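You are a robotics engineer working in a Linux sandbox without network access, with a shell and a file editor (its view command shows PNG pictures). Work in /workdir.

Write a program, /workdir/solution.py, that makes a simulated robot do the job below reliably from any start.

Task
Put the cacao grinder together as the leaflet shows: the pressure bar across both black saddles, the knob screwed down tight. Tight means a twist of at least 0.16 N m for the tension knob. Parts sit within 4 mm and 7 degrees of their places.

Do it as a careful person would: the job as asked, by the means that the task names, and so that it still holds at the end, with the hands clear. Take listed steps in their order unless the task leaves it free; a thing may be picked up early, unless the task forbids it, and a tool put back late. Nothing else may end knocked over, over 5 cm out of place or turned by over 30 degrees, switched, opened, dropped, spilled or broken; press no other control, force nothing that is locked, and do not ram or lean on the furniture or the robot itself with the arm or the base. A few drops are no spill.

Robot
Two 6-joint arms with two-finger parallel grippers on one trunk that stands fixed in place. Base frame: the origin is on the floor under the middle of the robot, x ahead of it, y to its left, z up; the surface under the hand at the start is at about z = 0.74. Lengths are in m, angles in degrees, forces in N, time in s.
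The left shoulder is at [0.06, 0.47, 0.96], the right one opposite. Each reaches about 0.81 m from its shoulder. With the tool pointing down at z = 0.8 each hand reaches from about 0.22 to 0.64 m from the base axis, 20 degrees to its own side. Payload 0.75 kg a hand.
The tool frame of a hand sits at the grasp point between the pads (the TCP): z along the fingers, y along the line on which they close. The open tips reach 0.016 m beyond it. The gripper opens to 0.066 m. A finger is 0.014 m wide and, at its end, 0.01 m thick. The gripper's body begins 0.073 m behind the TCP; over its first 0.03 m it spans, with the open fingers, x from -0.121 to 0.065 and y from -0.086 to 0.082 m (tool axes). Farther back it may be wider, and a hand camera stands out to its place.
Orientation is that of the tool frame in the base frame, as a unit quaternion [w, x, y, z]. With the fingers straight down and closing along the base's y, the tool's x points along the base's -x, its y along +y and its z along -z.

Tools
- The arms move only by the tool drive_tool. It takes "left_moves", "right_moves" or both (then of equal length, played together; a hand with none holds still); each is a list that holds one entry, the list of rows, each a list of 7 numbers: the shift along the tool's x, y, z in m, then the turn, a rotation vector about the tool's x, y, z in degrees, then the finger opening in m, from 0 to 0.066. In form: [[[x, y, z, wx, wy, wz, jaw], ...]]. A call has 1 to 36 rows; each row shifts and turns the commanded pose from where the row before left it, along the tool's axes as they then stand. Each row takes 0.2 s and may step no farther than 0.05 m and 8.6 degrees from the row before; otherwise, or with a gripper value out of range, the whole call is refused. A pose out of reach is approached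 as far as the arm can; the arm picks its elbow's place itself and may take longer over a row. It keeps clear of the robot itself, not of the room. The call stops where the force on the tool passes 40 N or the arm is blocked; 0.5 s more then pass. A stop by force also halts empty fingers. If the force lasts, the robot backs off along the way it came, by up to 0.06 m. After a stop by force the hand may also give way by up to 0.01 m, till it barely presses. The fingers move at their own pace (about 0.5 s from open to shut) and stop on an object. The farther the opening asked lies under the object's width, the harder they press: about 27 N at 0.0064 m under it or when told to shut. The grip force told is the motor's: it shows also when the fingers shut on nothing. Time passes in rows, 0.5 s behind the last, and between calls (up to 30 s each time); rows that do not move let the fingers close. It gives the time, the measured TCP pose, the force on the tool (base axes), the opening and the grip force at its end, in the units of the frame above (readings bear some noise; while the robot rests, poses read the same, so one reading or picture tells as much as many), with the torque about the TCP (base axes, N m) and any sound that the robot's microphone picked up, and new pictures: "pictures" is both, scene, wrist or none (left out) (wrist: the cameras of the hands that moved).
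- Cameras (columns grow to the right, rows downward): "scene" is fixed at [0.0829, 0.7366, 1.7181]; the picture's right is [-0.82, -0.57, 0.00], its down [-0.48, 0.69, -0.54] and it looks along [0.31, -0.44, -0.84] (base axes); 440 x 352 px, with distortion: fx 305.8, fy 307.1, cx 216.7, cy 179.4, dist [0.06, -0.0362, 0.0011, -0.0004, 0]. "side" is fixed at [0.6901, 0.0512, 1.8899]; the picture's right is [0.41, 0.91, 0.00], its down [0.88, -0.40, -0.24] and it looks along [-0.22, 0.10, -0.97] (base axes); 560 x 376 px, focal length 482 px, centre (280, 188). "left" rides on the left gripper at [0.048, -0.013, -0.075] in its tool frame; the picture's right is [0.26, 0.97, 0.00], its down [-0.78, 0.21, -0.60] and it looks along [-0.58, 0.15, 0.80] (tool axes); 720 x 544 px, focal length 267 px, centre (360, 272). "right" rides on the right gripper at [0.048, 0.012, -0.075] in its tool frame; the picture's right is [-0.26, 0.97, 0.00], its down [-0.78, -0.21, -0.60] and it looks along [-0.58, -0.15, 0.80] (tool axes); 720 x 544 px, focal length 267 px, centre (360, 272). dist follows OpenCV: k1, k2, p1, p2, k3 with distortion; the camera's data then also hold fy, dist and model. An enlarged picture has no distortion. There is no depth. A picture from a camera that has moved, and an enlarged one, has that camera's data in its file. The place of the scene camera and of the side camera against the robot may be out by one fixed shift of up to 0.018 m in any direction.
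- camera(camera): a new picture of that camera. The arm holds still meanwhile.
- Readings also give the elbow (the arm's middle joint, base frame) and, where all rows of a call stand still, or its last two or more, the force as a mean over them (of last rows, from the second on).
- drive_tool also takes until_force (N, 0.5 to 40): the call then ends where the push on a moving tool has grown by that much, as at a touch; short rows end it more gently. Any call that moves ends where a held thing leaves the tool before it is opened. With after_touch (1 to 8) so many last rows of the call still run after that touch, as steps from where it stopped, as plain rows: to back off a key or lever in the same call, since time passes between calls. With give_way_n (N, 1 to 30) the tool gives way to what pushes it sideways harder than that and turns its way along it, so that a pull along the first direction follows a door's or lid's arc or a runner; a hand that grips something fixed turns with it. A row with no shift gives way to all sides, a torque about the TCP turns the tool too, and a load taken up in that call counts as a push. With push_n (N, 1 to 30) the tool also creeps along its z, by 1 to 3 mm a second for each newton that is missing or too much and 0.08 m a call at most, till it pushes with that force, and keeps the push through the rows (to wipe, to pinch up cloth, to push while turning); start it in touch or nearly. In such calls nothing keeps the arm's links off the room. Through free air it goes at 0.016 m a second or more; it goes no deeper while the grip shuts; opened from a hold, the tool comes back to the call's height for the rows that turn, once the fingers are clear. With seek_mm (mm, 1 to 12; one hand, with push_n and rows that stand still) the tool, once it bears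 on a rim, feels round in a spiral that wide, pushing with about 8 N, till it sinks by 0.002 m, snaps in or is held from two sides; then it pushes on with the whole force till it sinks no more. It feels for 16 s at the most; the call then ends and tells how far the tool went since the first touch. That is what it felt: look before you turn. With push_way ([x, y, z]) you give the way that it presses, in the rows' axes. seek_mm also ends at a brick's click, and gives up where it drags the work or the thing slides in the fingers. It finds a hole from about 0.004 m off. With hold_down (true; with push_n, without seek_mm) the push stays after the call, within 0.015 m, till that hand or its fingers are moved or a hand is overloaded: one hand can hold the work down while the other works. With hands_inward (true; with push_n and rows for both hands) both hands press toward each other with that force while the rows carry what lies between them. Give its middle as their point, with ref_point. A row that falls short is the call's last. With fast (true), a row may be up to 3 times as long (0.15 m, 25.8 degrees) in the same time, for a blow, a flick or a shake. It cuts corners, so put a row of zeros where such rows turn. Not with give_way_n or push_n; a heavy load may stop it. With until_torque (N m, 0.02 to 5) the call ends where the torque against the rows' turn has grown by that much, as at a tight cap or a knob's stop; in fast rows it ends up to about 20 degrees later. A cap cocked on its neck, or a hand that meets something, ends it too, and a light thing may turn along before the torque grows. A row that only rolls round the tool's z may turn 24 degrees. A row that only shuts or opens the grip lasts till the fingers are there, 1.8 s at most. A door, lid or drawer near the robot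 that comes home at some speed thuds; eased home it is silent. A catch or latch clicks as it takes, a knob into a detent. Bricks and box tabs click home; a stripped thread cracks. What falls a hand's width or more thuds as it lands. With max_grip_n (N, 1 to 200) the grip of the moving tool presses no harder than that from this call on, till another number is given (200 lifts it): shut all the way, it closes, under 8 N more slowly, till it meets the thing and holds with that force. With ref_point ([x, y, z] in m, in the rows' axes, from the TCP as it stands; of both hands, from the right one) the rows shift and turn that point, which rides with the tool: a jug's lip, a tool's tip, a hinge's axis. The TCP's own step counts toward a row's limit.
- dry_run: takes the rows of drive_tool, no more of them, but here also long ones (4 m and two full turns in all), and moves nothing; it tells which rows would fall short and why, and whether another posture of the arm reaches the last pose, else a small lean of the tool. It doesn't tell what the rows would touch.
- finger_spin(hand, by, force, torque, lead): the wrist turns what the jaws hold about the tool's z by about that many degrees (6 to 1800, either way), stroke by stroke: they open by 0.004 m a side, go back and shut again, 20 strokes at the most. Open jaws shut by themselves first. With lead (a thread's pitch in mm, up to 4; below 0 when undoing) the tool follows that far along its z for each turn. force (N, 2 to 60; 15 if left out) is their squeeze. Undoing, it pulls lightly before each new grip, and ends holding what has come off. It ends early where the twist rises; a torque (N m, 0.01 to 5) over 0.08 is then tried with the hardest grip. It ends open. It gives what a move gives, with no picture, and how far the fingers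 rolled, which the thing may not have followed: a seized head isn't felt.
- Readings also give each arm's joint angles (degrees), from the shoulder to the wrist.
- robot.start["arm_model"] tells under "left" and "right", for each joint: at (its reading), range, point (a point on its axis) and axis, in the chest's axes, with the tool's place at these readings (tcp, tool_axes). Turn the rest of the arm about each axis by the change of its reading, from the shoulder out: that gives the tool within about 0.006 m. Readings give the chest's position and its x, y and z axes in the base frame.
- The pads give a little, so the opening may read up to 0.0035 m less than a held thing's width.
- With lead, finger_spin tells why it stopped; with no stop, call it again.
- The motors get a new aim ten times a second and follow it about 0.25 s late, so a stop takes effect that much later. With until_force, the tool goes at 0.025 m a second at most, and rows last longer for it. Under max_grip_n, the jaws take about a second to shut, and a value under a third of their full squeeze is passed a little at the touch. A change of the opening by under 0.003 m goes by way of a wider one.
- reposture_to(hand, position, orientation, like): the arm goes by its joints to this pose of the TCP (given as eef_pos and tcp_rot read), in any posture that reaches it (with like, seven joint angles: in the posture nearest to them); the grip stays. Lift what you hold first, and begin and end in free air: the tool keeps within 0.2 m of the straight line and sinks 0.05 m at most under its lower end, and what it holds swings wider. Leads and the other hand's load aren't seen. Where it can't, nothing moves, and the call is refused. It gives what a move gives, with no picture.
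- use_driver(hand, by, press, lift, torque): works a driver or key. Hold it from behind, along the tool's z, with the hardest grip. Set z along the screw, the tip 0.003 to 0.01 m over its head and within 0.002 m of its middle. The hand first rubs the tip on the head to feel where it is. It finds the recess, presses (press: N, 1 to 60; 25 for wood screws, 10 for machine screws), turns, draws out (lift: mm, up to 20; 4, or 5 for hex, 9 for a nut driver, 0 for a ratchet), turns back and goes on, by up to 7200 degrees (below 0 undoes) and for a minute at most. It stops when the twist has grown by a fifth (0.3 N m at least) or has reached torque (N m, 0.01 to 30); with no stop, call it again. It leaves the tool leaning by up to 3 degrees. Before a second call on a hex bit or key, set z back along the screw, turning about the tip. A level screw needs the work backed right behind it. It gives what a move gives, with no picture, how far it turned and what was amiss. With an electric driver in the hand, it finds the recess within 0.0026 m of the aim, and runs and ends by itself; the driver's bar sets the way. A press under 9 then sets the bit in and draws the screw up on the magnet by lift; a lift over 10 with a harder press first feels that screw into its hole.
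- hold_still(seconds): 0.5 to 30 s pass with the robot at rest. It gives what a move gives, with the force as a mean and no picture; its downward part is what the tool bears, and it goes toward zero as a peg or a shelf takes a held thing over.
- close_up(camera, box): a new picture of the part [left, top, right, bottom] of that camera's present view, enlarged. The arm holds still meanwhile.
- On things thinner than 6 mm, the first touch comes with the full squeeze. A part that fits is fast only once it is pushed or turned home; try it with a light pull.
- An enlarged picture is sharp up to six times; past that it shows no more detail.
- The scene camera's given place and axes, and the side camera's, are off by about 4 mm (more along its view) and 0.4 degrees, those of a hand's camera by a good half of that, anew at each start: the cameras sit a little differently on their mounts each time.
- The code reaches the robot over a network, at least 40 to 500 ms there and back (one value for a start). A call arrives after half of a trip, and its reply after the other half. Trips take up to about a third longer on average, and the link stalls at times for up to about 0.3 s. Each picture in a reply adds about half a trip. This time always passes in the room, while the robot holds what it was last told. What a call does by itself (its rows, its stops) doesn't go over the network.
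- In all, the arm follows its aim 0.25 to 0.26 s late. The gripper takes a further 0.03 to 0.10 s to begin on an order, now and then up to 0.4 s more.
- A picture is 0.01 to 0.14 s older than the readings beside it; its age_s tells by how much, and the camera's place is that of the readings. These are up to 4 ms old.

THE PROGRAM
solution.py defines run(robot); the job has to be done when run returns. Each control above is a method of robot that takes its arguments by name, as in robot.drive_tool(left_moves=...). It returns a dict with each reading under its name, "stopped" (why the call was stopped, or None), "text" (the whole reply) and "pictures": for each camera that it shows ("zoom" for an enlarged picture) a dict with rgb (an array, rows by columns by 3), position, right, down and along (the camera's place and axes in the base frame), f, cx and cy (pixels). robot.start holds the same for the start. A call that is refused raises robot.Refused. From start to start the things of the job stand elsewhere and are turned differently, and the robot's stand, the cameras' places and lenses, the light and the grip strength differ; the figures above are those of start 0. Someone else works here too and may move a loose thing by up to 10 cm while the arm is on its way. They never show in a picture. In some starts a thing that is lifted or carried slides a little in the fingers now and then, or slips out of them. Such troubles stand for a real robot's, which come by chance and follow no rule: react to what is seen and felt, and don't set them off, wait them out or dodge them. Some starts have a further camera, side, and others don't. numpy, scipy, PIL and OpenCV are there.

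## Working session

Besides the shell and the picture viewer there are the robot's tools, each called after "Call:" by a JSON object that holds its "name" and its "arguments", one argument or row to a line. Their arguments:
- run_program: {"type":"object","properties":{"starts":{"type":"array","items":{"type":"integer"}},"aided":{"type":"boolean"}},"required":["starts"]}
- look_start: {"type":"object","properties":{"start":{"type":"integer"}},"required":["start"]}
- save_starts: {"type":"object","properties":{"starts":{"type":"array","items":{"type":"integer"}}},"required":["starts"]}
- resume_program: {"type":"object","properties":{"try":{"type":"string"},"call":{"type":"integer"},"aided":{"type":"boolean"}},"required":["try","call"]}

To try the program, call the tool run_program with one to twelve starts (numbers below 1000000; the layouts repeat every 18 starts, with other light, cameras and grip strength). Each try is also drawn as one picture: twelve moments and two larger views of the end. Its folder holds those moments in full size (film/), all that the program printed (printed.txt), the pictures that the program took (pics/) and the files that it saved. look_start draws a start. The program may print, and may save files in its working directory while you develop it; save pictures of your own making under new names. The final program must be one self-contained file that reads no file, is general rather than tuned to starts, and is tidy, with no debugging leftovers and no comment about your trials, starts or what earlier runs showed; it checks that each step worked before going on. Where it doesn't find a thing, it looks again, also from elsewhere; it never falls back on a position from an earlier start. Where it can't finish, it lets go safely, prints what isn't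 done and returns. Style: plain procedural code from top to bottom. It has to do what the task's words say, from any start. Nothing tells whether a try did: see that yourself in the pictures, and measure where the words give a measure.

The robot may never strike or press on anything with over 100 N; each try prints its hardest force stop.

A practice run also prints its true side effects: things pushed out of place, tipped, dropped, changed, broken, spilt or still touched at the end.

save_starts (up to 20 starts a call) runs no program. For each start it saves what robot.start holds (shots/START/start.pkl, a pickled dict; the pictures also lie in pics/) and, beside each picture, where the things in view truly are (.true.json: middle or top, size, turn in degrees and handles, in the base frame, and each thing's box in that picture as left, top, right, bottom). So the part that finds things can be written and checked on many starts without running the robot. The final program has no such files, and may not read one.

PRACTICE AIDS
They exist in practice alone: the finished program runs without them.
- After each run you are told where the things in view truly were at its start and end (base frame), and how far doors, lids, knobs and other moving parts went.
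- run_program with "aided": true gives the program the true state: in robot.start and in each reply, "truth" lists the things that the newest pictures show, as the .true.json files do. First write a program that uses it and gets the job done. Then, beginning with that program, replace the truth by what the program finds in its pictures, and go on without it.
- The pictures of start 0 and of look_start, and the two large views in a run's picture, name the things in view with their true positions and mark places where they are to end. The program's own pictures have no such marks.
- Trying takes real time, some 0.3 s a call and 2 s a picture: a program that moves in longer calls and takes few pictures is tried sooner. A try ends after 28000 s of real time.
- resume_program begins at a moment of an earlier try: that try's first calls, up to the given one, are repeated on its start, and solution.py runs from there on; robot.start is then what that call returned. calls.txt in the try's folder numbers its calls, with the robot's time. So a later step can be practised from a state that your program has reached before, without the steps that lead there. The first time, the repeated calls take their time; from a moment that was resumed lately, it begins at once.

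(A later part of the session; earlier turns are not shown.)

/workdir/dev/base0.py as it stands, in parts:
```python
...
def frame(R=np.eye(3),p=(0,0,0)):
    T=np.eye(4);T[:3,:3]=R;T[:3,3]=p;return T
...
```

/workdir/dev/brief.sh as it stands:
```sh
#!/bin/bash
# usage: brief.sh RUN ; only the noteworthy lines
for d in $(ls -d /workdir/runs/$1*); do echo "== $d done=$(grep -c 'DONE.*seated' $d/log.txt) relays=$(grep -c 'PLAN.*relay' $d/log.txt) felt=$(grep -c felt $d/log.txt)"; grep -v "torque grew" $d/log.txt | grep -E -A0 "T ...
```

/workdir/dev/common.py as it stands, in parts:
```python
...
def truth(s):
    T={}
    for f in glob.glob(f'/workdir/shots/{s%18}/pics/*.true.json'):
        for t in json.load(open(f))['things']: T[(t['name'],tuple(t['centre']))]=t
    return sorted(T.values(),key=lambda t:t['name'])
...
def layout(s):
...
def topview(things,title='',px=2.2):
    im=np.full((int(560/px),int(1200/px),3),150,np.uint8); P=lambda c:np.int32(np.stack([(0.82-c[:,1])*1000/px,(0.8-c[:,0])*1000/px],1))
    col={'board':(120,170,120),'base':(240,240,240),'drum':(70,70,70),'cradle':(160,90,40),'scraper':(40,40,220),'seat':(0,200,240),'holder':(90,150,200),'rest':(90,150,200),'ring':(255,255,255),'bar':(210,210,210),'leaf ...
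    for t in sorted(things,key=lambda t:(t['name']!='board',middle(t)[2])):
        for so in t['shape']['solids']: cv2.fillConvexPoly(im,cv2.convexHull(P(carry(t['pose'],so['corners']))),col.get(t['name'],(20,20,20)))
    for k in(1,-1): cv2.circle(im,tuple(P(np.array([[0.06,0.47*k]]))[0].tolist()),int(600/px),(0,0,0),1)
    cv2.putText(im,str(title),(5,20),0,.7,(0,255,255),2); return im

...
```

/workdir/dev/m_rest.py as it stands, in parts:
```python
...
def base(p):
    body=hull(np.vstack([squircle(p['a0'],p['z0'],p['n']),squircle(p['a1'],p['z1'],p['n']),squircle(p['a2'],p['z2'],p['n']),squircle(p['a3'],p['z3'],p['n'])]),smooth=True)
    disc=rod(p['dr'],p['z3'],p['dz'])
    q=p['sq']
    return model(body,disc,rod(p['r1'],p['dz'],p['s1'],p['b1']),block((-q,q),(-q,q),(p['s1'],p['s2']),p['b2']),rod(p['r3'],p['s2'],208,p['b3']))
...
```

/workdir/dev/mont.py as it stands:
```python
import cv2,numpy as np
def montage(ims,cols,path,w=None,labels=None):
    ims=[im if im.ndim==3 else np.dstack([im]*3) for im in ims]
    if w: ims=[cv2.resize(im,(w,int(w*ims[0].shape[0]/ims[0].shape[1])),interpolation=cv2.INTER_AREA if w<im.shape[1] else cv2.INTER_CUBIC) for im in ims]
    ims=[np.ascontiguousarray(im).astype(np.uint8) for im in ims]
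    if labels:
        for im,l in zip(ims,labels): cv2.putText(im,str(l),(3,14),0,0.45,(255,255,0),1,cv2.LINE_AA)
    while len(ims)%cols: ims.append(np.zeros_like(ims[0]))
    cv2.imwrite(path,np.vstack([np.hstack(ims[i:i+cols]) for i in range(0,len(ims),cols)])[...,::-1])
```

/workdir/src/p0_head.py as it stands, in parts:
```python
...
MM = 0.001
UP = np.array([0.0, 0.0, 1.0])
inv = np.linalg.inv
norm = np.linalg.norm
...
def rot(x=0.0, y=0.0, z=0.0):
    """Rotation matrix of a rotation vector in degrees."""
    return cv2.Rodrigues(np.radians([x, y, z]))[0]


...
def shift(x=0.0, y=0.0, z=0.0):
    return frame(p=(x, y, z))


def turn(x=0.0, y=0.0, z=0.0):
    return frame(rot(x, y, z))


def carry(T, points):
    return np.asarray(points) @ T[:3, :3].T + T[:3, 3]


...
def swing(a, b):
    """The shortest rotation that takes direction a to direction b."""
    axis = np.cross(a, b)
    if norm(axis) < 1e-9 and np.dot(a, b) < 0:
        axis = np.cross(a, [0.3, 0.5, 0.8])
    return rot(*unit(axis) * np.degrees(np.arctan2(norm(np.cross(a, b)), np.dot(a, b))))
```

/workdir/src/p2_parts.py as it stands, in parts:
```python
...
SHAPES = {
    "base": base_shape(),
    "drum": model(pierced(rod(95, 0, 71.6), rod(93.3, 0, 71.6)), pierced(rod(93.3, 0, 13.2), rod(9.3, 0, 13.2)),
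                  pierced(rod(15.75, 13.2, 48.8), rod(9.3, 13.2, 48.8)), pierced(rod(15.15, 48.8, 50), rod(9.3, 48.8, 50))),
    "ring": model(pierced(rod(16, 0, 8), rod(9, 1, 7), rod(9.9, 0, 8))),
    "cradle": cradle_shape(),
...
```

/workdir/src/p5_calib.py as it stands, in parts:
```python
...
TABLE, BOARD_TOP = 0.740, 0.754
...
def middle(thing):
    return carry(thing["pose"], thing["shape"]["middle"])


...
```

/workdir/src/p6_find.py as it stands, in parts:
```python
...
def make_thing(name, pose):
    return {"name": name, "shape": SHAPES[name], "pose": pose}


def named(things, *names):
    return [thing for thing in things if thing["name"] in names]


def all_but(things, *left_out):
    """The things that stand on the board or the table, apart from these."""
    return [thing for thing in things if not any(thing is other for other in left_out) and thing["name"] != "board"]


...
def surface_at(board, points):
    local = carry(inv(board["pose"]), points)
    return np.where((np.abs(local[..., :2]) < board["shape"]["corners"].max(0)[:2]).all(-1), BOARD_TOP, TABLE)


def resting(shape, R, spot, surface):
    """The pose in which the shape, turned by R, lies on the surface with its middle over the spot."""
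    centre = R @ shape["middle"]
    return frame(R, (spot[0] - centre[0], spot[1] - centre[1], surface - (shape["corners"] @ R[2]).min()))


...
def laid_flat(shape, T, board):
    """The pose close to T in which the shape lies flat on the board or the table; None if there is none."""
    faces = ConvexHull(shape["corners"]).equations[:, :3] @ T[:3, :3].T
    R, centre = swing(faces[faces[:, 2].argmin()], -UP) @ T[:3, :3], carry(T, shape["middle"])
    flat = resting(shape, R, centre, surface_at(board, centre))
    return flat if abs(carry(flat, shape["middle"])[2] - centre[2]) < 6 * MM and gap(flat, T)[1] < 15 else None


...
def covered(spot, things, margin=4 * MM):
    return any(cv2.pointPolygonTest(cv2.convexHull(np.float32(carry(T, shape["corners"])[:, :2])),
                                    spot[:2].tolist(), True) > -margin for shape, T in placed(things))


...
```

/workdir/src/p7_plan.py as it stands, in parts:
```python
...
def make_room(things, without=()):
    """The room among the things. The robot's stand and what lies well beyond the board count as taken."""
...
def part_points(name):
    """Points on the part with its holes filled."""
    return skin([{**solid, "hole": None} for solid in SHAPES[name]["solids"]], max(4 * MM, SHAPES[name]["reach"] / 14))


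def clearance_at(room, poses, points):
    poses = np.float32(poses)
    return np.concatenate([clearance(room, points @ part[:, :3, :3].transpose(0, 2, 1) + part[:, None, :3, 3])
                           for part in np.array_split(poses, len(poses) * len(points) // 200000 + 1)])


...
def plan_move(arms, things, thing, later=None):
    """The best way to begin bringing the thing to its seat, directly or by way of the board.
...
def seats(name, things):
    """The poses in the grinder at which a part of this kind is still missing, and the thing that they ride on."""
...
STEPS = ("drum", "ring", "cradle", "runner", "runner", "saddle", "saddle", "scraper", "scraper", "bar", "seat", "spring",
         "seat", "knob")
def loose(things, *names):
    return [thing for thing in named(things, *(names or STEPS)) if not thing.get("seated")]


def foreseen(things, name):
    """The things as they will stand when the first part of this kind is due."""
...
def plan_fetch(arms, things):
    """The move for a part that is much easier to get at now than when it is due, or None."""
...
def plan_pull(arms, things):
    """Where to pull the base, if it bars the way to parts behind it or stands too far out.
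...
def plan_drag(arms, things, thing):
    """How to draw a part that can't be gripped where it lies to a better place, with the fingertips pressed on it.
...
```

```bash
cd /workdir/dev && cat > l1.py <<'EOF'
from common import *
rows={}
for s in range(18):
    T=truth(s); d={}
    for t in T: d.setdefault(t['name'].split()[-1],[]).append(t)
    b=d['base'][0]; yaw=b['yaw']+90; c=np.array(b['centre'][:2]); R=rot(z=-yaw)[:2,:2]
    arms,things=layout(s); B=named(things,'board')[0]; bb=named(things,'base')[0]
    print(s,'base',c,round(yaw,1),'board-base',((B['pose']-bb['pose'])[:2,3]*1000).round(),{k:(R@(np.array(d[k][0]['centre'][:2])-c)*1000).round().astype(int).tolist() for k in('drum','cradle','holder','rest') if k in d}, [t['name'] for t in named(things,'holder','rest','leaflet')])
    for k in('ring','runner','saddle','scraper','bar','seat','spring','knob'):
        for t in d[k]: rows.setdefault(k,[]).append((*(R@(np.array(t['centre'][:2])-c)*1000).round().astype(int).tolist(),round(t['centre'][2]*1000)))
for k,v in rows.items(): print(k,sorted(v,key=lambda p:p[1]))
EOF
python l1.py
```

```text
0 base [0.525 0.322] 176.0 board-base [-55.   5.] {'drum': [-25, -259], 'cradle': [-34, 208], 'holder': [-54, 352]} ['leaflet', 'holder', 'rest']
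1 base [0.517 0.167] -1.0 board-base [-40.   2.] {'drum': [19, 303], 'cradle': [34, -215]} ['leaflet', 'holder', 'rest']
2 base [0.515 0.215] 0.0 board-base [-40.  -0.] {'drum': [62, 236], 'cradle': [36, -215], 'holder': [46, -360]} ['leaflet', 'holder']
3 base [0.462 0.16 ] 0.0 board-base [-40.   1.] {'drum': [21, 235], 'cradle': [36, -215]} ['leaflet', 'holder', 'rest']
4 base [0.51  0.234] 0.0 board-base [-40.  -1.] {'drum': [78, 258], 'cradle': [36, -215], 'holder': [46, -360]} ['leaflet', 'holder', 'rest']
5 base [0.512 0.21 ] 0.0 board-base [-41.  -0.] {'drum': [21, 235], 'cradle': [28, -234]} ['leaflet', 'rest', 'holder']
6 base [0.511 0.293] 1.0 board-base [-40.  -2.] {'drum': [20, 235], 'cradle': [35, -215]} ['leaflet', 'holder', 'rest']
7 base [0.634 0.232] 93.0 board-base [-108.   12.] {'drum': [309, 15], 'cradle': [-197, 37], 'holder': [-343, 33]} ['leaflet', 'holder', 'rest']
8 base [0.515 0.321] -2.0 board-base [-40.   1.] {'drum': [44, 319], 'cradle': [36, -215], 'holder': [47, -360]} ['leaflet', 'holder', 'rest', 'holder']
9 base [0.519 0.179] 0.0 board-base [-40.   0.] {'drum': [51, 214], 'cradle': [35, -215]} ['leaflet', 'holder', 'rest']
10 base [0.512 0.11 ] 0.0 board-base [-41.  -0.] {'drum': [45, 296], 'cradle': [71, -219], 'rest': [-154, 300]} ['leaflet', 'rest', 'holder']
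11 base [0.469 0.088] 0.0 board-base [-40.  -1.] {'drum': [44, 328], 'cradle': [37, -215]} ['leaflet', 'rest', 'holder']
12 base [0.511 0.306] -1.0 board-base [-40.   0.] {'drum': [83, 242], 'cradle': [35, -198], 'holder': [44, -360]} ['leaflet', 'holder', 'rest']
13 base [0.467 0.265] 0.0 board-base [-41.  -0.] {'drum': [-16, 224], 'cradle': [12, -232]} ['leaflet', 'holder', 'rest']
14 base [0.561 0.264] -1.0 board-base [-41.  -1.] {'drum': [35, 317], 'cradle': [37, -215]} ['leaflet', 'holder']
15 base [0.512 0.21 ] 0.0 board-base [-40.  -1.] {'drum': [29, 278], 'cradle': [58, -229]} ['leaflet', 'holder', 'rest']
16 base [0.562 0.26 ] 0.0 board-base [-41.  -1.] {'drum': [32, 267], 'cradle': [36, -215]} ['leaflet', 'holder', 'rest']
17 base [0.511 0.16 ] 0.0 board-base [-40.  -0.] {'drum': [46, 235], 'cradle': [70, -229], 'holder': [46, -359]} ['leaflet', 'holder', 'rest']
ring [(-86, -210, 758), (244, -161, 758), (-87, -141, 758), (140, -65, 758), (-194, -33, 758), (-203, -17, 758), (-151, -9, 758), (-145, 14, 758), (-135, 21, 758), (159, 39, 744), (-185, 97, 758), (-125, 131, 758), (36, 152, 758), (-134, 172, 758), (62, 174, 758), (-156, 176, 758), (-152, 176, 758), (-102, 212, 758)]
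runner [(169, -409, 780), (142, -205, 780), (-149, 109, 780), (-169, 113, 780), (-178, 139, 780), (494, 161, 765), (-190, 162, 780), (-139, 163, 780), (-181, 164, 780), (-144, 189, 780), (189, 189, 780), (-193, 198, 780), (-186, 198, 780), (-197, 203, 780), (-139, 209, 780), (-202, 214, 780), (-202, 235, 780), (-209, 256, 780), (-155, 260, 784), (-203, 305, 780), (-155, 339, 784), (-117, 388, 780), (-148, 392, 780), (-70, 392, 780), (-128, 395, 780), (-197, 396, 780), (-111, 398, 780), (-171, 398, 780), (-125, 401, 780), (-74, 402, 780), (-119, 405, 780), (-166, 406, 780), (-114, 412, 780), (-142, 463, 765), (-126, 486, 766), (-119, 504, 766)]
saddle [(-31, -490, 759), (24, -452, 759), (-52, -447, 748), (16, -445, 766), (72, -438, 766), (117, -424, 766), (-128, -397, 773), (-58, -392, 773), (-77, -376, 773), (-60, -374, 773), (111, -372, 773), (-34, -367, 773), (-72, -358, 773), (-33, -337, 773), (-47, -335, 773), (-218, -327, 773), (-198, -287, 773), (160, -278, 759), (-94, -275, 773), (-95, -275, 773), (-43, -248, 773), (-198, -245, 773), (-155, -215, 773), (-94, -191, 773), (-96, -190, 773), (-214, -188, 766), (-106, -166, 773), (-97, -148, 773), (-95, -139, 773), (-165, -117, 773), (-213, -116, 773), (163, -56, 759), (41, 162, 773), (-100, 253, 773), (91, 414, 766), (-18, 462, 759)]
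scraper [(96, -474, 745), (63, -468, 745), (102, -442, 779), (17, -435, 754), (105, -435, 754), (52, -427, 757), (76, -423, 758), (83, -423, 779), (162, -411, 750), (93, -408, 759), (-75, -404, 759), (105, -389, 759), (-116, -387, 759), (-136, -383, 759), (117, -382, 759), (118, -379, 759), (122, -372, 759), (-149, -371, 759), (-19, -369, 759), (-175, -368, 764), (-119, -353, 759), (-49, -322, 759), (98, -321, 759), (-102, -290, 759), (-101, -282, 759), (156, -271, 779), (-206, -263, 759), (-200, -255, 759), (-112, -199, 759), (-146, -198, 759), (152, -150, 779), (155, -116, 779), (-405, 79, 757), (-342, 199, 759), (28, 358, 759), (-142, 393, 758)]
bar [(-101, -377, 759), (-151, -349, 759), (-144, -305, 759), (-162, -304, 759), (-155, -289, 759), (-153, -271, 759), (-156, -270, 759), (-154, -270, 759), (-154, -270, 759), (-155, -270, 759), (-154, -270, 759), (-154, -270, 759), (-166, -259, 759), (-145, -257, 759), (-155, -245, 759), (-166, -84, 759), (181, 165, 759), (13, 241, 759)]
seat [(-64, -376, 758), (-90, -308, 758), (-130, -308, 758), (245, -221, 758), (-206, -192, 758), (-113, -192, 758), (-212, -148, 758), (-214, -145, 758), (131, -115, 758), (-141, -100, 758), (-179, -98, 758), (-212, -87, 758), (-186, -65, 758), (-168, -50, 758), (-132, -50, 758), (157, -5, 744), (-206, 22, 758), (148, 24, 752), (-131, 30, 758), (163, 30, 744), (-218, 37, 758), (-208, 51, 758), (-179, 67, 758), (134, 81, 758), (-180, 109, 758), (-130, 123, 758), (-126, 147, 758), (-116, 163, 758), (-169, 164, 758), (-210, 168, 758), (-83, 171, 758), (-121, 184, 758), (-219, 249, 758), (159, 264, 758), (217, 277, 758), (139, 344, 758)]
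spring [(-179, -174, 764), (-160, -101, 764), (-205, -59, 764), (226, -56, 764), (-142, -30, 764), (157, -3, 764), (134, 55, 764), (-198, 56, 764), (134, 82, 764), (-213, 87, 764), (4, 132, 764), (-177, 201, 764), (-73, 267, 764), (-98, 282, 764), (-209, 308, 764), (7, 356, 764), (-207, 366, 764), (-196, 406, 764)]
knob [(-46, -398, 766), (-85, -375, 766), (-27, -346, 766), (-103, -190, 766), (-89, -190, 766), (-120, -182, 766), (-173, -157, 766), (-124, -155, 766), (-169, -151, 766), (-208, -137, 766), (-154, -136, 766), (-184, -124, 766), (-185, -102, 766), (137, -73, 766), (-212, -46, 766), (232, -11, 766), (-206, 54, 766), (-255, 280, 766)]
```

```bash
cd /workdir && for s in 046_start74 046_start76 046_start75; do echo $s; grep -B30 "tight True" runs/$s/log.txt | grep -E "stroke|STOPPED|tight|jaw" | cut -c1-150 | tail -16; done
```

```text
046_start74
[1015 1744]   stroke 0 -330 True T [-0.18, 0.1, 0.04] F [-2.8, 2.1, -1.1] q6 -162 at [ -0.    0.5 220.4] tilt 0
[1015 1744]  tight False [-0.02, 0.05, 0.04, 0.04]
[1016 1746]   jaw 64.0 63.9 0.0
[1018 1749]   jaw 66.0 63.9 0.0
[1026 1768]   jaw 0 35.5 33.1
[1027 1780] STOPPED drive_tool stopped in row 35 (left hand): the torque grew by the amount asked; the commanded pose is now the measured one
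[1028 1782]   stroke 0 -330 False T [-0.07, 0.07, -0.03] F [0.3, -0.9, 0.1] q6 -81 at [ -0.3   0.1 220.4] tilt 0
[1029 1783]   stroke -249 -251 True T [-0.17, -0.01, 0.22] F [-7.6, 3.7, -0.1] q6 -82 at [ -0.2   0.1 220.5] tilt 0
[1030 1784]   stroke -251 -253 True T [-0.2, -0.08, 0.22] F [-10.1, 4.4, -0.7] q6 -84 at [ -0.2   0.1 220.5] tilt 0
[1031 1785]   stroke -253 -255 True T [-0.08, 0.15, 0.27] F [-2.0, 0.9, -0.1] q6 -86 at [ -0.3   0.1 220.5] tilt 0
[1032 1786]   stroke -255 -257 True T [-0.14, 0.04, 0.32] F [-8.0, 3.9, -0.2] q6 -88 at [ -0.2   0.1 220.5] tilt 0
[1033 1787]   stroke -257 -259 True T [-0.08, 0.12, 0.31] F [-2.2, 0.6, -0.5] q6 -90 at [ -0.3   0.1 220.4] tilt 0
[1034 1788]   stroke -259 -261 True T [-0.18, -0.13, 0.35] F [-10.0, 4.6, -4.0] q6 -92 at [ -0.2   0.1 220.5] tilt 0
[1035 1789]   stroke -261 -263 True T [-0.09, 0.05, 0.39] F [-1.7, 0.0, 0.7] q6 -94 at [ -0.3   0.1 220.4] tilt 0
[1036 1790]   stroke -263 -265 True T [-0.18, -0.14, 0.36] F [-9.4, 4.1, -3.8] q6 -95 at [ -0.3   0.  220.5] tilt 0
[1036 1790]  tight True [-0.02, 0.05, 0.04, 0.04]
046_start76
[929 1567]   jaw 66.0 63.4 0.1
[936 1586]   jaw 0 34.9 32.5
[938 1600]   stroke 0 -330 True T [-0.08, 0.09, 0.27] F [-1.1, 1.0, -3.0] q6 -159 at [ -0.2  -0.1 219.7] tilt 0
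[938 1600]  tight False [-0.05, 0.06, 0.04, 0.07, 0.09, 0.27]
[939 1601]   jaw 64.0 64.0 0.1
[941 1604]   jaw 66.0 64.0 0.1
[950 1623]   jaw 0 34.8 33.4
[951 1625] STOPPED drive_tool stopped in row 3 (left hand): the torque grew by the amount asked; the commanded pose is now the measured one
[952 1626]   stroke 0 -330 False T [-0.01, 0.36, -0.03] F [9.2, -5.0, 3.3] q6 161 at [  0.1  -0.2 218.7] tilt 0
[953 1627]   stroke -3 -5 True T [-0.2, -0.73, 0.25] F [-16.5, 10.4, -11.3] q6 160 at [  0.2  -0.4 218.9] tilt 0
[954 1628]   stroke -5 -7 True T [0.21, 0.27, 0.31] F [16.6, -10.0, 4.3] q6 159 at [  0.2  -0.2 218.7] tilt 0
[955 1629]   stroke -7 -9 True T [0.39, 0.43, 0.39] F [14.3, -9.8, 3.5] q6 157 at [  0.2  -0.2 218.7] tilt 0
[956 1630]   stroke -9 -11 True T [0.02, -0.2, 0.32] F [5.4, -3.1, -0.8] q6 155 at [  0.3  -0.3 218.7] tilt 0
[957 1631]   stroke -11 -13 True T [0.38, 0.06, 0.37] F [1.7, -1.6, -3.3] q6 153 at [  0.3  -0.4 218.8] tilt 0
[958 1632]   stroke -13 -15 True T [0.24, 0.02, 0.38] F [3.1, -1.4, -3.9] q6 151 at [  0.2  -0.4 218.8] tilt 0
[958 1632]  tight True [-0.05, 0.06, 0.04, 0.07, 0.09, 0.27]
046_start75
[1029 1672] STOPPED drive_tool stopped in row 4 (left hand): the torque grew by the amount asked; the commanded pose is now the measured one
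[1030 1672]   stroke 0 -330 False T [-0.12, -0.19, -0.04] F [-2.1, 1.5, 0.8] q6 155 at [ -0.8  -0.1 219. ] tilt 0
[1031 1673]   stroke -14 -16 True T [-0.2, -0.4, 0.15] F [-9.5, 10.1, -6.3] q6 153 at [ -0.6  -0.1 219. ] tilt 0
[1032 1674]   stroke -16 -18 True T [-0.12, -0.78, 0.2] F [-14.7, 12.4, -10.3] q6 151 at [ -0.6  -0.2 219.1] tilt 0
[1033 1675]   stroke -18 -20 True T [0.05, -0.28, 0.18] F [-3.3, 3.0, -8.7] q6 149 at [ -0.6  -0.1 218.9] tilt 0
[1034 1676]   stroke -20 -22 True T [-0.11, -0.48, 0.24] F [-6.3, 5.9, -11.9] q6 148 at [ -0.7  -0.2 218.9] tilt 0
[1035 1677]   stroke -22 -24 True T [0.22, -0.16, 0.25] F [-6.5, 5.8, -11.4] q6 146 at [ -0.5  -0.  218.9] tilt 0
[1036 1677]   stroke -24 -26 True T [-0.2, -0.56, 0.28] F [-6.6, 5.4, -11.1] q6 144 at [ -0.6  -0.1 218.9] tilt 0
[1037 1678]   stroke -26 -28 True T [-0.26, -0.5, 0.31] F [-6.1, 5.1, -11.9] q6 142 at [ -0.5  -0.1 218.9] tilt 0
[1038 1679]   stroke -28 -30 True T [-0.2, -0.45, 0.36] F [-5.8, 4.4, -11.9] q6 140 at [ -0.6  -0.1 218.8] tilt 0
[1039 1680]   stroke -30 -32 True T [0.21, -0.14, 0.34] F [-6.7, 4.6, -10.9] q6 138 at [ -0.6   0.  218.8] tilt 0
[1040 1681]   stroke -32 -34 True T [0.11, -0.29, 0.38] F [-7.7, 6.2, -10.2] q6 136 at [ -0.5   0.1 218.8] tilt 0
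[1041 1682]   stroke -34 -36 True T [0.32, -0.48, 0.34] F [-0.8, 0.2, -4.0] q6 134 at [ -0.6   0.1 218.8] tilt 0
[1042 1682]   stroke -36 -38 True T [-0.13, -0.54, 0.48] F [-6.1, 5.1, -10.7] q6 132 at [ -0.6   0.2 218.8] tilt 0
[1043 1683]   stroke -38 -40 True T [0.25, -0.08, 0.84] F [1.1, -2.3, -2.6] q6 132 at [ -0.7   0.1 218.9] tilt 0
[1043 1683]  tight True [0.02, 0.04, 0.09, 0.07, 0.06]
```

```bash
cd /workdir/dev && cat > g2.py <<'EOF'
"""synthetic layouts through the planner: g2.py SEED..."""
from common import *
def tilt(T): return round(np.degrees(np.arccos(min(1,-T[2,2]))))*(1 if T[2,0]>0 else -1)
def show(p): return f"{p['arm']['hand'][0]}{p['cost']:.0f} {tilt(p['from']@p['grip'])}/{tilt(p['to']@p['grip'])}"
def lay(p,b):
    x=p['thing']; x['pose']=shift(z=-p['drop'])@p['to']
    if not p['final']:
        sh=x['shape']; N=ConvexHull(sh['corners']).equations[:,:3]@x['pose'][:3,:3].T
        if x['name'] in('seat','ring','spring'): N=np.array([x['pose'][:3,2],-x['pose'][:3,2]])
        x['pose']=resting(sh,swing(N[N[:,2].argmin()],-UP)@x['pose'][:3,:3],middle(x),BOARD_TOP)
ALL=[layout(s) for s in range(18)]
def bframe(things):
    T=named(things,'board')[0]['pose']; return T if T[0,1]<0 else T@turn(z=180)
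POOL={}
for a,things in ALL:
    B=bframe(things)
    for t in things:
        if t['name'] in STEPS: POOL.setdefault(t['name'],[]).append(inv(B)@t['pose'])
def synth(seed):
    g=np.random.default_rng(seed); arms,A=ALL[g.integers(18)]; Bc=bframe(ALL[g.integers(18)][1]); Bc=shift(y=g.uniform(-.02,.02))@Bc
    M=Bc@inv(bframe(A)); things=[]
    for t in A:
        if t['name'] in('base','board','holder','rest','leaflet') and not named(things,t['name']): things.append({'name':t['name'],'shape':t['shape'],'pose':M@t['pose']})
    b=named(things,'board')[0]
    if norm((b['pose']-named(things,'base')[0]['pose'])[:2,3])>0.045: named(things,'base')[0]['pose']=frame(rot(z=0),b['pose'][:3,3]+[0.04,0,0])@turn(z=-90)
    for name in ('drum','cradle')+STEPS[3:]+('ring',):
        sh=SHAPES[name]; room=make_room(things)
        for _ in range(500):
            T=Bc@POOL[name][g.integers(len(POOL[name]))]; c=carry(T,sh['middle']); c[:2]+=g.uniform(-1,1,2)*(0.015 if name in('drum','cradle') else 0.03)
            R=rot(z=g.uniform(0,360) if name!='cradle' or g.random()<0.4 else 0)@T[:3,:3]; F=laid_flat(sh,resting(sh,R,c,surface_at(b,c)),b)
            if F is None: continue
            P=carry(F,sh['corners']); sf=surface_at(b,P)
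            if surface_at(b,c)==TABLE and (sf==BOARD_TOP).any() or P[:,0].min()<0.225: continue
            if clearance_at(room,[shift(z=2*MM)@F],part_points(name))[0]>=2 and not covered(c,all_but(things),0): break
        things.append(make_thing(name,F))
    return arms,things
def play(arms,things):
    L=[]; b=named(things,'board')[0]; base=named(things,'base')[0]; bad=False
    for _ in range(8):
        later,hit,tool=plan_pull(arms,things)
        roll=[r for r in loose(things,'runner') if surface_at(b,middle(r))==TABLE]
        p=next((p for p in (plan_move(arms,things,x,foreseen(later,x['name'])) for x in roll+hit) if np.isfinite(p['cost'])),None)
        if p: L.append('CLEAR '+p['thing']['name']+' '+show(p)); lay(p,b)
        elif tool is not None and not hit:
            L.append(f"PULL {((named(later,'base')[0]['pose']-base['pose'])[:2,3]*1000).round()}"); base['pose']=named(later,'base')[0]['pose']
        else: break
    for k in range(8):
        p=plan_fetch(arms,things)
        if not p: break
        L.append('FETCH '+p['thing']['name']+' '+show(p)); lay(p,b)
    for name in STEPS:
        for k in range(7):
            p=min((plan_move(arms,things,x) for x in loose(things,name)),key=lambda p:p['cost'])
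            x=p['thing']
            if not np.isfinite(p['cost']):
                d=None if name in('drum','cradle') else plan_drag(arms,things,x)
                if d: L.append(f'DRAG {name}@{(middle(x)*1000).round()}'); x['pose']=d[2][-1]@x['pose']; continue
                break
            if p['cost']>12 or k>1: L.append(f"{name[:3] if k==0 else '>'} {show(p)}")
            lay(p,b)
            if p['final']: break
        if not(np.isfinite(p['cost']) and p['final']): L.append(f'{name} FAIL@{(middle(x)*1000).round()}'); x['pose']=seats(name,things)[0][0]; bad=True
        x['seated']=True
    return L,bad
if __name__=='__main__':
  for s in map(int,sys.argv[1:]):
    arms,things=synth(s); t0=time.process_time(); im=topview(things,s); base=(middle(named(things,'base')[0])[:2]*1000).round()
    try: L,bad=play(arms,things)
    except Exception as e:
        import traceback; L,bad=['EXC '+traceback.format_exc()[-400:]],True
    os.makedirs('/tmp/syn',exist_ok=True); cv2.imwrite(f'/tmp/syn/{s}.png',im)
    print(s,'BAD' if bad else 'ok',base,f'{time.process_time()-t0:.0f}s',' '.join(L),flush=True)
EOF
timeout 500 python g2.py 0 1; python - <<'EOF'
import cv2,numpy as np
cv2.imwrite('/tmp/a.png',np.vstack([cv2.imread(f'/tmp/syn/{s}.png') for s in (0,1)]))
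EOF
```

```text
0 ok [475.  81.] 98s CLEAR runner l7 -20/45 PULL [-65.   0.] sad r20 -53/-52
1 ok [517. 197.] 105s CLEAR saddle l7 8/7 PULL [-43. -12.]
```

View /tmp/a.png

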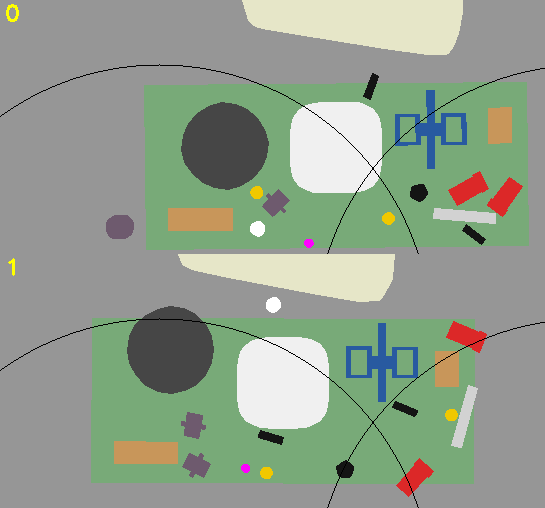

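```bash
cd /workdir/dev && (nohup nice -n 15 python g2.py $(seq 2 45) > /tmp/syn.txt 2>&1 &) ; sleep 1
```

```text
(no output)
```

Call:
{"name": "run_program", "arguments": {
  "starts": [87,88,89,72,73],
  "aided": true
}}

```text
start 87: the program ran to its end; ended at 1583 s after 919 calls; force stops 0; side effects: none; picture: runs/048_start87/film.png
truly, at the start (base frame, m): grinder base middle [0.512, 0.21, 0.858], turned -90.0 degrees; grinder drum middle [0.541, 0.488, 0.79], turned 115.0 degrees; thrust ring middle [0.318, 0.177, 0.758], turned 160.0 degrees; runner cradle middle [0.57, -0.019, 0.783], turned -101.0 degrees; stone runner middle [0.343, 0.323, 0.78], turned 125.0 degrees; runner saddle middle [0.675, 0.154, 0.759], turned 96.0 degrees; drum scraper middle [0.617, -0.179, 0.759], turned -25.0 degrees; spring seat middle [0.3, 0.123, 0.758], turned -79.0 degrees; stone runner middle [0.326, 0.408, 0.78], turned 89.0 degrees; runner saddle middle [0.452, -0.164, 0.773], turned 127.0 degrees; drum scraper middle [0.41, -0.08, 0.759], turned -177.0 degrees; spring seat middle [0.38, 0.16, 0.758], turned 40.0 degrees; pressure bar middle [0.358, -0.06, 0.759], turned -90.0 degrees; pressure spring middle [0.646, 0.292, 0.764], turned 73.0 degrees; tension knob middle [0.339, 0.053, 0.766], turned -78.0 degrees; scraper holder middle [0.558, -0.15, 0.774], turned -90.0 degrees
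truly, at the end (base frame, m): grinder base middle [0.469, 0.262, 0.858], turned -94.0 degrees; grinder drum middle [0.47, 0.262, 0.864], turned 13.0 degrees; thrust ring middle [0.47, 0.262, 0.882], turned 16.0 degrees; runner cradle middle [0.47, 0.262, 0.874], turned -96.0 degrees; stone runner middle [0.475, 0.311, 0.866], turned 84.0 degrees; runner saddle middle [0.474, 0.312, 0.889], turned -96.0 degrees; drum scraper middle [0.532, 0.255, 0.881], turned -5.0 degrees; spring seat middle [0.47, 0.262, 0.922], turned 44.0 degrees; stone runner middle [0.464, 0.211, 0.866], turned 84.0 degrees; runner saddle middle [0.465, 0.211, 0.889], turned 84.0 degrees; drum scraper middle [0.407, 0.268, 0.881], turned -5.0 degrees; spring seat middle [0.469, 0.262, 0.95], turned 67.0 degrees; pressure bar middle [0.47, 0.262, 0.913], turned 88.0 degrees; pressure spring middle [0.47, 0.261, 0.936], turned 171.0 degrees; tension knob middle [0.47, 0.262, 0.967], turned 161.0 degrees; runner rest middle [0.358, 0.51, 0.759], turned -90.0 degrees
The grinder is put together and its knob is tight.

start 88: the program ran to its end; ended at 2164 s after 1149 calls; force stops 0; side effects: none; picture: runs/048_start88/film.png
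truly, at the start (base frame, m): grinder base middle [0.562, 0.26, 0.858], turned -90.0 degrees; grinder drum middle [0.594, 0.527, 0.79], turned -10.0 degrees; thrust ring middle [0.428, 0.432, 0.758], turned 1.0 degrees; runner cradle middle [0.598, 0.045, 0.783], turned -90.0 degrees; stone runner middle [0.42, 0.722, 0.765], turned -156.0 degrees; runner saddle middle [0.528, -0.107, 0.773], turned 1.0 degrees; drum scraper middle [0.412, -0.111, 0.759], turned -59.0 degrees; spring seat middle [0.382, 0.369, 0.758], turned -145.0 degrees; stone runner middle [0.36, 0.474, 0.78], turned 72.0 degrees; runner saddle middle [0.634, -0.178, 0.766], turned -85.0 degrees; drum scraper middle [0.714, 0.11, 0.779], turned 101.0 degrees; spring seat middle [0.432, 0.383, 0.758], turned -167.0 degrees; pressure bar middle [0.417, 0.003, 0.759], turned 167.0 degrees; pressure spring middle [0.364, 0.316, 0.764], turned -171.0 degrees; tension knob middle [0.354, 0.123, 0.766], turned 169.0 degrees; scraper holder middle [0.608, -0.1, 0.774], turned -90.0 degrees
truly, at the end (base frame, m): grinder base middle [0.525, 0.283, 0.858], turned -92.0 degrees; grinder drum middle [0.526, 0.283, 0.864], turned -112.0 degrees; thrust ring middle [0.526, 0.283, 0.882], turned -30.0 degrees; runner cradle middle [0.526, 0.283, 0.874], turned -93.0 degrees; stone runner middle [0.529, 0.334, 0.866], turned 87.0 degrees; runner saddle middle [0.523, 0.231, 0.889], turned -93.0 degrees; drum scraper middle [0.463, 0.286, 0.881], turned -3.0 degrees; spring seat middle [0.525, 0.283, 0.922], turned -83.0 degrees; stone runner middle [0.524, 0.232, 0.866], turned 87.0 degrees; runner saddle middle [0.528, 0.334, 0.889], turned -93.0 degrees; drum scraper middle [0.588, 0.279, 0.881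], turned -3.0 degrees; spring seat middle [0.525, 0.283, 0.95], turned -53.0 degrees; pressure bar middle [0.526, 0.283, 0.913], turned 88.0 degrees; pressure spring middle [0.526, 0.281, 0.936], turned 34.0 degrees; tension knob middle [0.525, 0.283, 0.967], turned 62.0 degrees; runner rest middle [0.408, 0.56, 0.759], turned -90.0 degrees
The grinder is put together and its knob is tight.

start 89: the program ran to its end; ended at 1828 s after 1129 calls; force stops 1, the hardest at 40 N; side effects: none; picture: runs/048_start89/film.png
truly, at the start (base frame, m): grinder base middle [0.511, 0.16, 0.858], turned -90.0 degrees; grinder drum middle [0.557, 0.395, 0.79], turned -162.0 degrees; thrust ring middle [0.366, 0.174, 0.758], turned -54.0 degrees; runner cradle middle [0.581, -0.069, 0.783], turned -5.0 degrees; stone runner middle [0.386, 0.561, 0.78], turned -87.0 degrees; runner saddle middle [0.414, 0.012, 0.773], turned 101.0 degrees; drum scraper middle [0.594, -0.263, 0.779], turned -177.0 degrees; spring seat middle [0.297, 0.015, 0.758], turned -180.0 degrees; stone runner middle [0.356, 0.42, 0.784], turned -90.0 degrees; runner saddle middle [0.468, -0.088, 0.773], turned -101.0 degrees; drum scraper middle [0.336, -0.208, 0.764], turned -34.0 degrees; spring seat middle [0.37, 0.06, 0.758], turned -111.0 degrees; pressure bar middle [0.357, -0.11, 0.759], turned -90.0 degrees; pressure spring middle [0.334, 0.361, 0.764], turned -127.0 degrees; tension knob middle [0.465, -0.238, 0.766], turned -118.0 degrees; green cutting board middle [0.471, 0.16, 0.747], turned -90.0 degrees
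truly, at the end (base frame, m): grinder base middle [0.511, 0.161, 0.858], turned -90.0 degrees; grinder drum middle [0.512, 0.16, 0.864], turned 128.0 degrees; thrust ring middle [0.511, 0.161, 0.882], turned -44.0 degrees; runner cradle middle [0.511, 0.16, 0.874], turned -91.0 degrees; stone runner middle [0.512, 0.212, 0.866], turned 89.0 degrees; runner saddle middle [0.512, 0.213, 0.889], turned -91.0 degrees; drum scraper middle [0.574, 0.16, 0.881], turned -1.0 degrees; spring seat middle [0.512, 0.16, 0.922], turned -12.0 degrees; stone runner middle [0.51, 0.111, 0.866], turned 89.0 degrees; runner saddle middle [0.511, 0.111, 0.889], turned 89.0 degrees; drum scraper middle [0.449, 0.162, 0.881], turned -1.0 degrees; spring seat middle [0.512, 0.161, 0.95], turned -162.0 degrees; pressure bar middle [0.511, 0.161, 0.913], turned -90.0 degrees; pressure spring middle [0.513, 0.16, 0.936], turned 159.0 degrees; tension knob middle [0.511, 0.161, 0.967], turned 84.0 degrees; runner rest middle [0.356, 0.461, 0.759], turned -90.0 degrees
The grinder is put together and its knob is tight.

start 72: the program ran to its end; ended at 1318 s after 815 calls; force stops 0; side effects: none; picture: runs/048_start72/film.png
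truly, at the start (base frame, m): grinder base middle [0.525, 0.322, 0.858], turned 86.0 degrees; grinder drum middle [0.568, 0.579, 0.79], turned -157.0 degrees; thrust ring middle [0.293, 0.5, 0.758], turned -142.0 degrees; runner cradle middle [0.544, 0.112, 0.783], turned -90.0 degrees; stone runner middle [0.398, 0.536, 0.78], turned 98.0 degrees; runner saddle middle [0.405, -0.085, 0.766], turned 89.0 degrees; drum scraper middle [0.639, -0.079, 0.758], turned -67.0 degrees; spring seat middle [0.296, 0.56, 0.758], turned 145.0 degrees; stone runner middle [0.385, 0.742, 0.78], turned -11.0 degrees; runner saddle middle [0.511, -0.14, 0.759], turned 49.0 degrees; drum scraper middle [0.472, -0.033, 0.759], turned -125.0 degrees; spring seat middle [0.362, -0.011, 0.758], turned 106.0 degrees; pressure bar middle [0.333, 0.17, 0.759], turned -117.0 degrees; pressure spring middle [0.303, 0.394, 0.764], turned -92.0 degrees; tension knob middle [0.294, 0.349, 0.766], turned -111.0 degrees; green cutting board middle [0.47, 0.327, 0.747], turned -90.0 degrees
truly, at the end (base frame, m): grinder base middle [0.525, 0.322, 0.858], turned 86.0 degrees; grinder drum middle [0.525, 0.322, 0.864], turned 112.0 degrees; thrust ring middle [0.525, 0.322, 0.882], turned -72.0 degrees; runner cradle middle [0.525, 0.322, 0.874], turned -95.0 degrees; stone runner middle [0.529, 0.372, 0.866], turned 85.0 degrees; runner saddle middle [0.529, 0.374, 0.889], turned 85.0 degrees; drum scraper middle [0.587, 0.317, 0.881], turned -5.0 degrees; spring seat middle [0.525, 0.322, 0.922], turned -67.0 degrees; stone runner middle [0.52, 0.272, 0.866], turned -95.0 degrees; runner saddle middle [0.52, 0.271, 0.889], turned -95.0 degrees; drum scraper middle [0.463, 0.328, 0.881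], turned 175.0 degrees; spring seat middle [0.525, 0.322, 0.95], turned -64.0 degrees; pressure bar middle [0.524, 0.322, 0.913], turned 86.0 degrees; pressure spring middle [0.523, 0.322, 0.936], turned 133.0 degrees; tension knob middle [0.525, 0.322, 0.967], turned 25.0 degrees; runner rest middle [0.355, 0.627, 0.759], turned -90.0 degrees
The grinder is put together and its knob is tight.

start 73: the program ran to its end; ended at 1613 s after 1020 calls; force stops 1, the hardest at 40 N; side effects: none; picture: runs/048_start73/film.png
truly, at the start (base frame, m): grinder base middle [0.517, 0.167, 0.858], turned -91.0 degrees; grinder drum middle [0.541, 0.47, 0.79], turned -67.0 degrees; thrust ring middle [0.314, 0.154, 0.758], turned 177.0 degrees; runner cradle middle [0.547, -0.049, 0.783], turned -91.0 degrees; stone runner middle [0.341, 0.309, 0.78], turned 10.0 degrees; runner saddle middle [0.418, -0.021, 0.773], turned -91.0 degrees; drum scraper middle [0.526, -0.268, 0.754], turned 76.0 degrees; spring seat middle [0.652, 0.246, 0.758], turned -120.0 degrees; stone runner middle [0.313, 0.427, 0.78], turned 34.0 degrees; runner saddle middle [0.314, -0.117, 0.773], turned 79.0 degrees; drum scraper middle [0.668, -0.107, 0.779], turned -58.0 degrees; spring seat middle [0.674, 0.159, 0.744], turned -176.0 degrees; pressure bar middle [0.356, -0.1, 0.759], turned -91.0 degrees; pressure spring middle [0.311, 0.112, 0.764], turned 12.0 degrees; tension knob middle [0.312, 0.225, 0.766], turned 48.0 degrees; green cutting board middle [0.477, 0.168, 0.747], turned -91.0 degrees
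truly, at the end (base frame, m): grinder base middle [0.434, 0.16, 0.858], turned -84.0 degrees; grinder drum middle [0.434, 0.16, 0.864], turned -47.0 degrees; thrust ring middle [0.435, 0.16, 0.882], turned 113.0 degrees; runner cradle middle [0.434, 0.159, 0.874], turned -84.0 degrees; stone runner middle [0.439, 0.109, 0.866], turned 96.0 degrees; runner saddle middle [0.44, 0.11, 0.889], turned -83.0 degrees; drum scraper middle [0.372, 0.153, 0.881], turned 6.0 degrees; spring seat middle [0.434, 0.16, 0.95], turned 154.0 degrees; stone runner middle [0.428, 0.209, 0.866], turned -84.0 degrees; runner saddle middle [0.429, 0.21, 0.889], turned 96.0 degrees; drum scraper middle [0.496, 0.167, 0.881], turned -173.0 degrees; spring seat middle [0.435, 0.16, 0.922], turned -114.0 degrees; pressure bar middle [0.435, 0.159, 0.913], turned -85.0 degrees; pressure spring middle [0.435, 0.159, 0.936], turned -180.0 degrees; tension knob middle [0.434, 0.16, 0.967], turned -6.0 degrees; runner rest middle [0.369, 0.47, 0.759], turned -91.0 degrees
The grinder is put together and its knob is tight.
```

```bash
cd /workdir && bash dev/brief.sh 048 130 | grep -v -E "DONE [a-z]+   \[|sank and bears" | head -100; cut -c1-220 /tmp/syn.txt
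```

```text
== /workdir/runs/048_start72 done=14 relays=2 felt=1
[153 198] INSPECT [395. 739. 754.] ['runner'] -> [('runner', array([395., 738., 780.]), np.float64(0.43))]
[169 223] INSPECT [478. -39. 754.] ['scraper'] -> [('scraper', array([478., -37., 759.]), np.float64(0.67))]
[575 858] SQUARE 0.8 -> 0.7 6
[813 1312] SCREW None [ -0.    0.1 200.9] [-0.1  0.1 -7.3]
[815 1318] END cpu 190 rss 577
== /workdir/runs/048_start73 done=14 relays=7 felt=1
[155 190] INSPECT [321. 425. 754.] ['runner'] -> [('runner', array([323., 425., 780.]), np.float64(0.57))]
[155 190] PULL [-82.1 -22.    0. ] -53
[178 259] BIG AGAIN base True [ 0.5  0.4 -0.7] [0.2 0.1 6.7]
[547 842] TROUBLE scraper missed  [521, -300, 745, 85, 134.0]
[645 994] STOPPED drive_tool stopped in row 1 (right hand): the force on the tool passed its limit at 40 N (the readings are from 
[753 1136] SQUARE -1.8 -> -1.5 6
[1018 1608] SCREW None [  0.2  -0.3 201.6] [ -0.4  -0.2 -83.7]
[1020 1613] END cpu 264 rss 545
== /workdir/runs/048_start87 done=14 relays=3 felt=0
[151 191] PULL [-32.5   56.29   0.  ] 45
[178 265] BIG AGAIN base True [-0.2  0.9 -0. ] [ 0.2 -0.1 -4.1]
[633 1038] SQUARE 1.5 -> 1.4 6
[917 1577] SCREW None [ -0.3  -0.1 201.3] [  0.6  -0.2 165.4]
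[919 1583] END cpu 209 rss 500
== /workdir/runs/048_start88 done=14 relays=9 felt=1
[169 255] INSPECT [366. 474. 754.] ['runner'] -> [('runner', array([367., 475., 780.]), np.float64(0.46))]
[181 272] INSPECT [433. 432. 754.] ['ring'] -> [('ring', array([433., 432., 758.]), np.float64(0.66))]
[208 349] PULL [-31.82  31.82   0.  ] -52
[232 421] BIG AGAIN base True [ 1.5 -1.3 -1.1] [-0.  -0.  -1.3]
[566 1046] FOUND [] missing ['saddle']
[578 1079] INSPECT [ 677. -167.  740.] ['saddle'] -> [('saddle', array([ 648., -181.,  755.]), np.float64(0.64))]
[578 1079] TROUBLE saddle missed  [644, -179, 755, 90, -118.0]
[625 1170] TROUBLE saddle lies otherwise  [544, 32, 762, 90, -28.0]
[871 1593] SQUARE 1.0 -> 0.7 6
[1147 2157] SCREW None [ -0.2   0.  201.3] [ 0.3  0.1 -8.4]
[1149 2163] END cpu 325 rss 510
== /workdir/runs/048_start89 done=14 relays=5 felt=2
[151 198] INSPECT [388. 563. 754.] ['runner'] -> [('runner', array([388., 563., 780.]), np.float64(0.4))]
[165 246] STOPPED drive_tool stopped in row 12 (left hand): the held thing left the tool; the commanded pose is now the measured o
[181 265] BIG AGAIN drum True [ -4.9   4.  -75.5] [1.3 0.9 8.9]
[181 265] TROUBLE drum slipped  [558, 398, 790, 0, -176.0]
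[717 1127] SQUARE 1.0 -> 0.3 6
[753 1176] TROUBLE bar missed  [316, -163, 759, 0, -89.0]
[981 1534] STOPPED drive_tool stopped in row 18 (left hand): the force on the tool passed its limit at 40 N (the readings are from
[1127 1824] SCREW None [  0.4   0.1 201.3] [ 0.2  0.4 84.7]
[1129 1828] END cpu 263 rss 538
2 ok [512. 222.] 56s CLEAR runner l6 -10/-8 sad r12 -45/45 scr r15 31/31
3 ok [525. 155.] 48s 
4 ok [568. 260.] 34s cra l16 -60/-60
5 ok [566. 270.] 41s 
6 ok [517. 173.] 50s scr r14 -11/-11
7 ok [476. 106.] 81s PULL [-43.  12.] FETCH ring l7 0/0
8 ok [525. 233.] 43s CLEAR runner l6 -12/-8
9 ok [510. 201.] 51s FETCH ring l13 -7/-8 scr r26 43/43 > l3 -41/45
10 ok [515. 149.] 80s CLEAR spring l7 8/8 PULL [-22.  39.] FETCH seat l16 15/15
11 ok [523. 214.] 58s FETCH scraper l25 -44/46 FETCH seat l19 7/8 scr r14 -7/-12
12 ok [512. 247.] 61s CLEAR runner l6 6/0 sad r14 -45/45
13 ok [511. 225.] 44s FETCH saddle l17 -38/-38 scr r23 34/34 > l3 -41/45
14 ok [566. 252.] 40s CLEAR runner l6 -30/38
15 ok [520. 318.] 32s scr r18 -34/-34
16 ok [518. 110.] 46s scr r14 45/-41 sea r15 -52/-53
17 ok [511. 197.] 43s scr r14 12/12
18 ok [565. 260.] 46s 
19 BAD [565. 267.] 44s CLEAR runner l7 35/-30 scraper FAIL@[739.  -3. 779.]
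20 ok [526. 212.] 164s CLEAR runner l7 -28/38 CLEAR bar l8 -15/-15 PULL [-85.   0.] FETCH seat l19 -53/-52
21 ok [566. 262.] 140s CLEAR runner l7 20/-45 CLEAR ring l6 0/0 PULL [-63. -17.] FETCH seat l13 -45/-45 scr r14 23/18 DRAG scraper@[ 693. -153.  759.] > r12 -41/-41 > l3 -41/45
22 ok [517. 282.] 44s CLEAR runner l6 17/15
23 ok [519. 311.] 37s FETCH ring l10 7/8
24 ok [525. 210.] 52s PULL [-32.  56.] sad l12 -30/-30
25 ok [523. 194.] 37s FETCH spring l15 -15/-15
26 BAD [518. 312.] 33s saddle FAIL@[690.  19. 759.] DRAG scraper@[635. -48. 759.] > r15 42/42 > l3 -41/45
27 ok [519. 298.] 39s FETCH spring l10 -15/-15 scr r13 -34/-34
28 ok [511. 226.] 42s sad r13 45/45
29 ok [518. 323.] 45s CLEAR runner l6 35/-30
30 ok [512. 226.] 48s FETCH spring l14 -15/-15 scr r21 -43/-43
```

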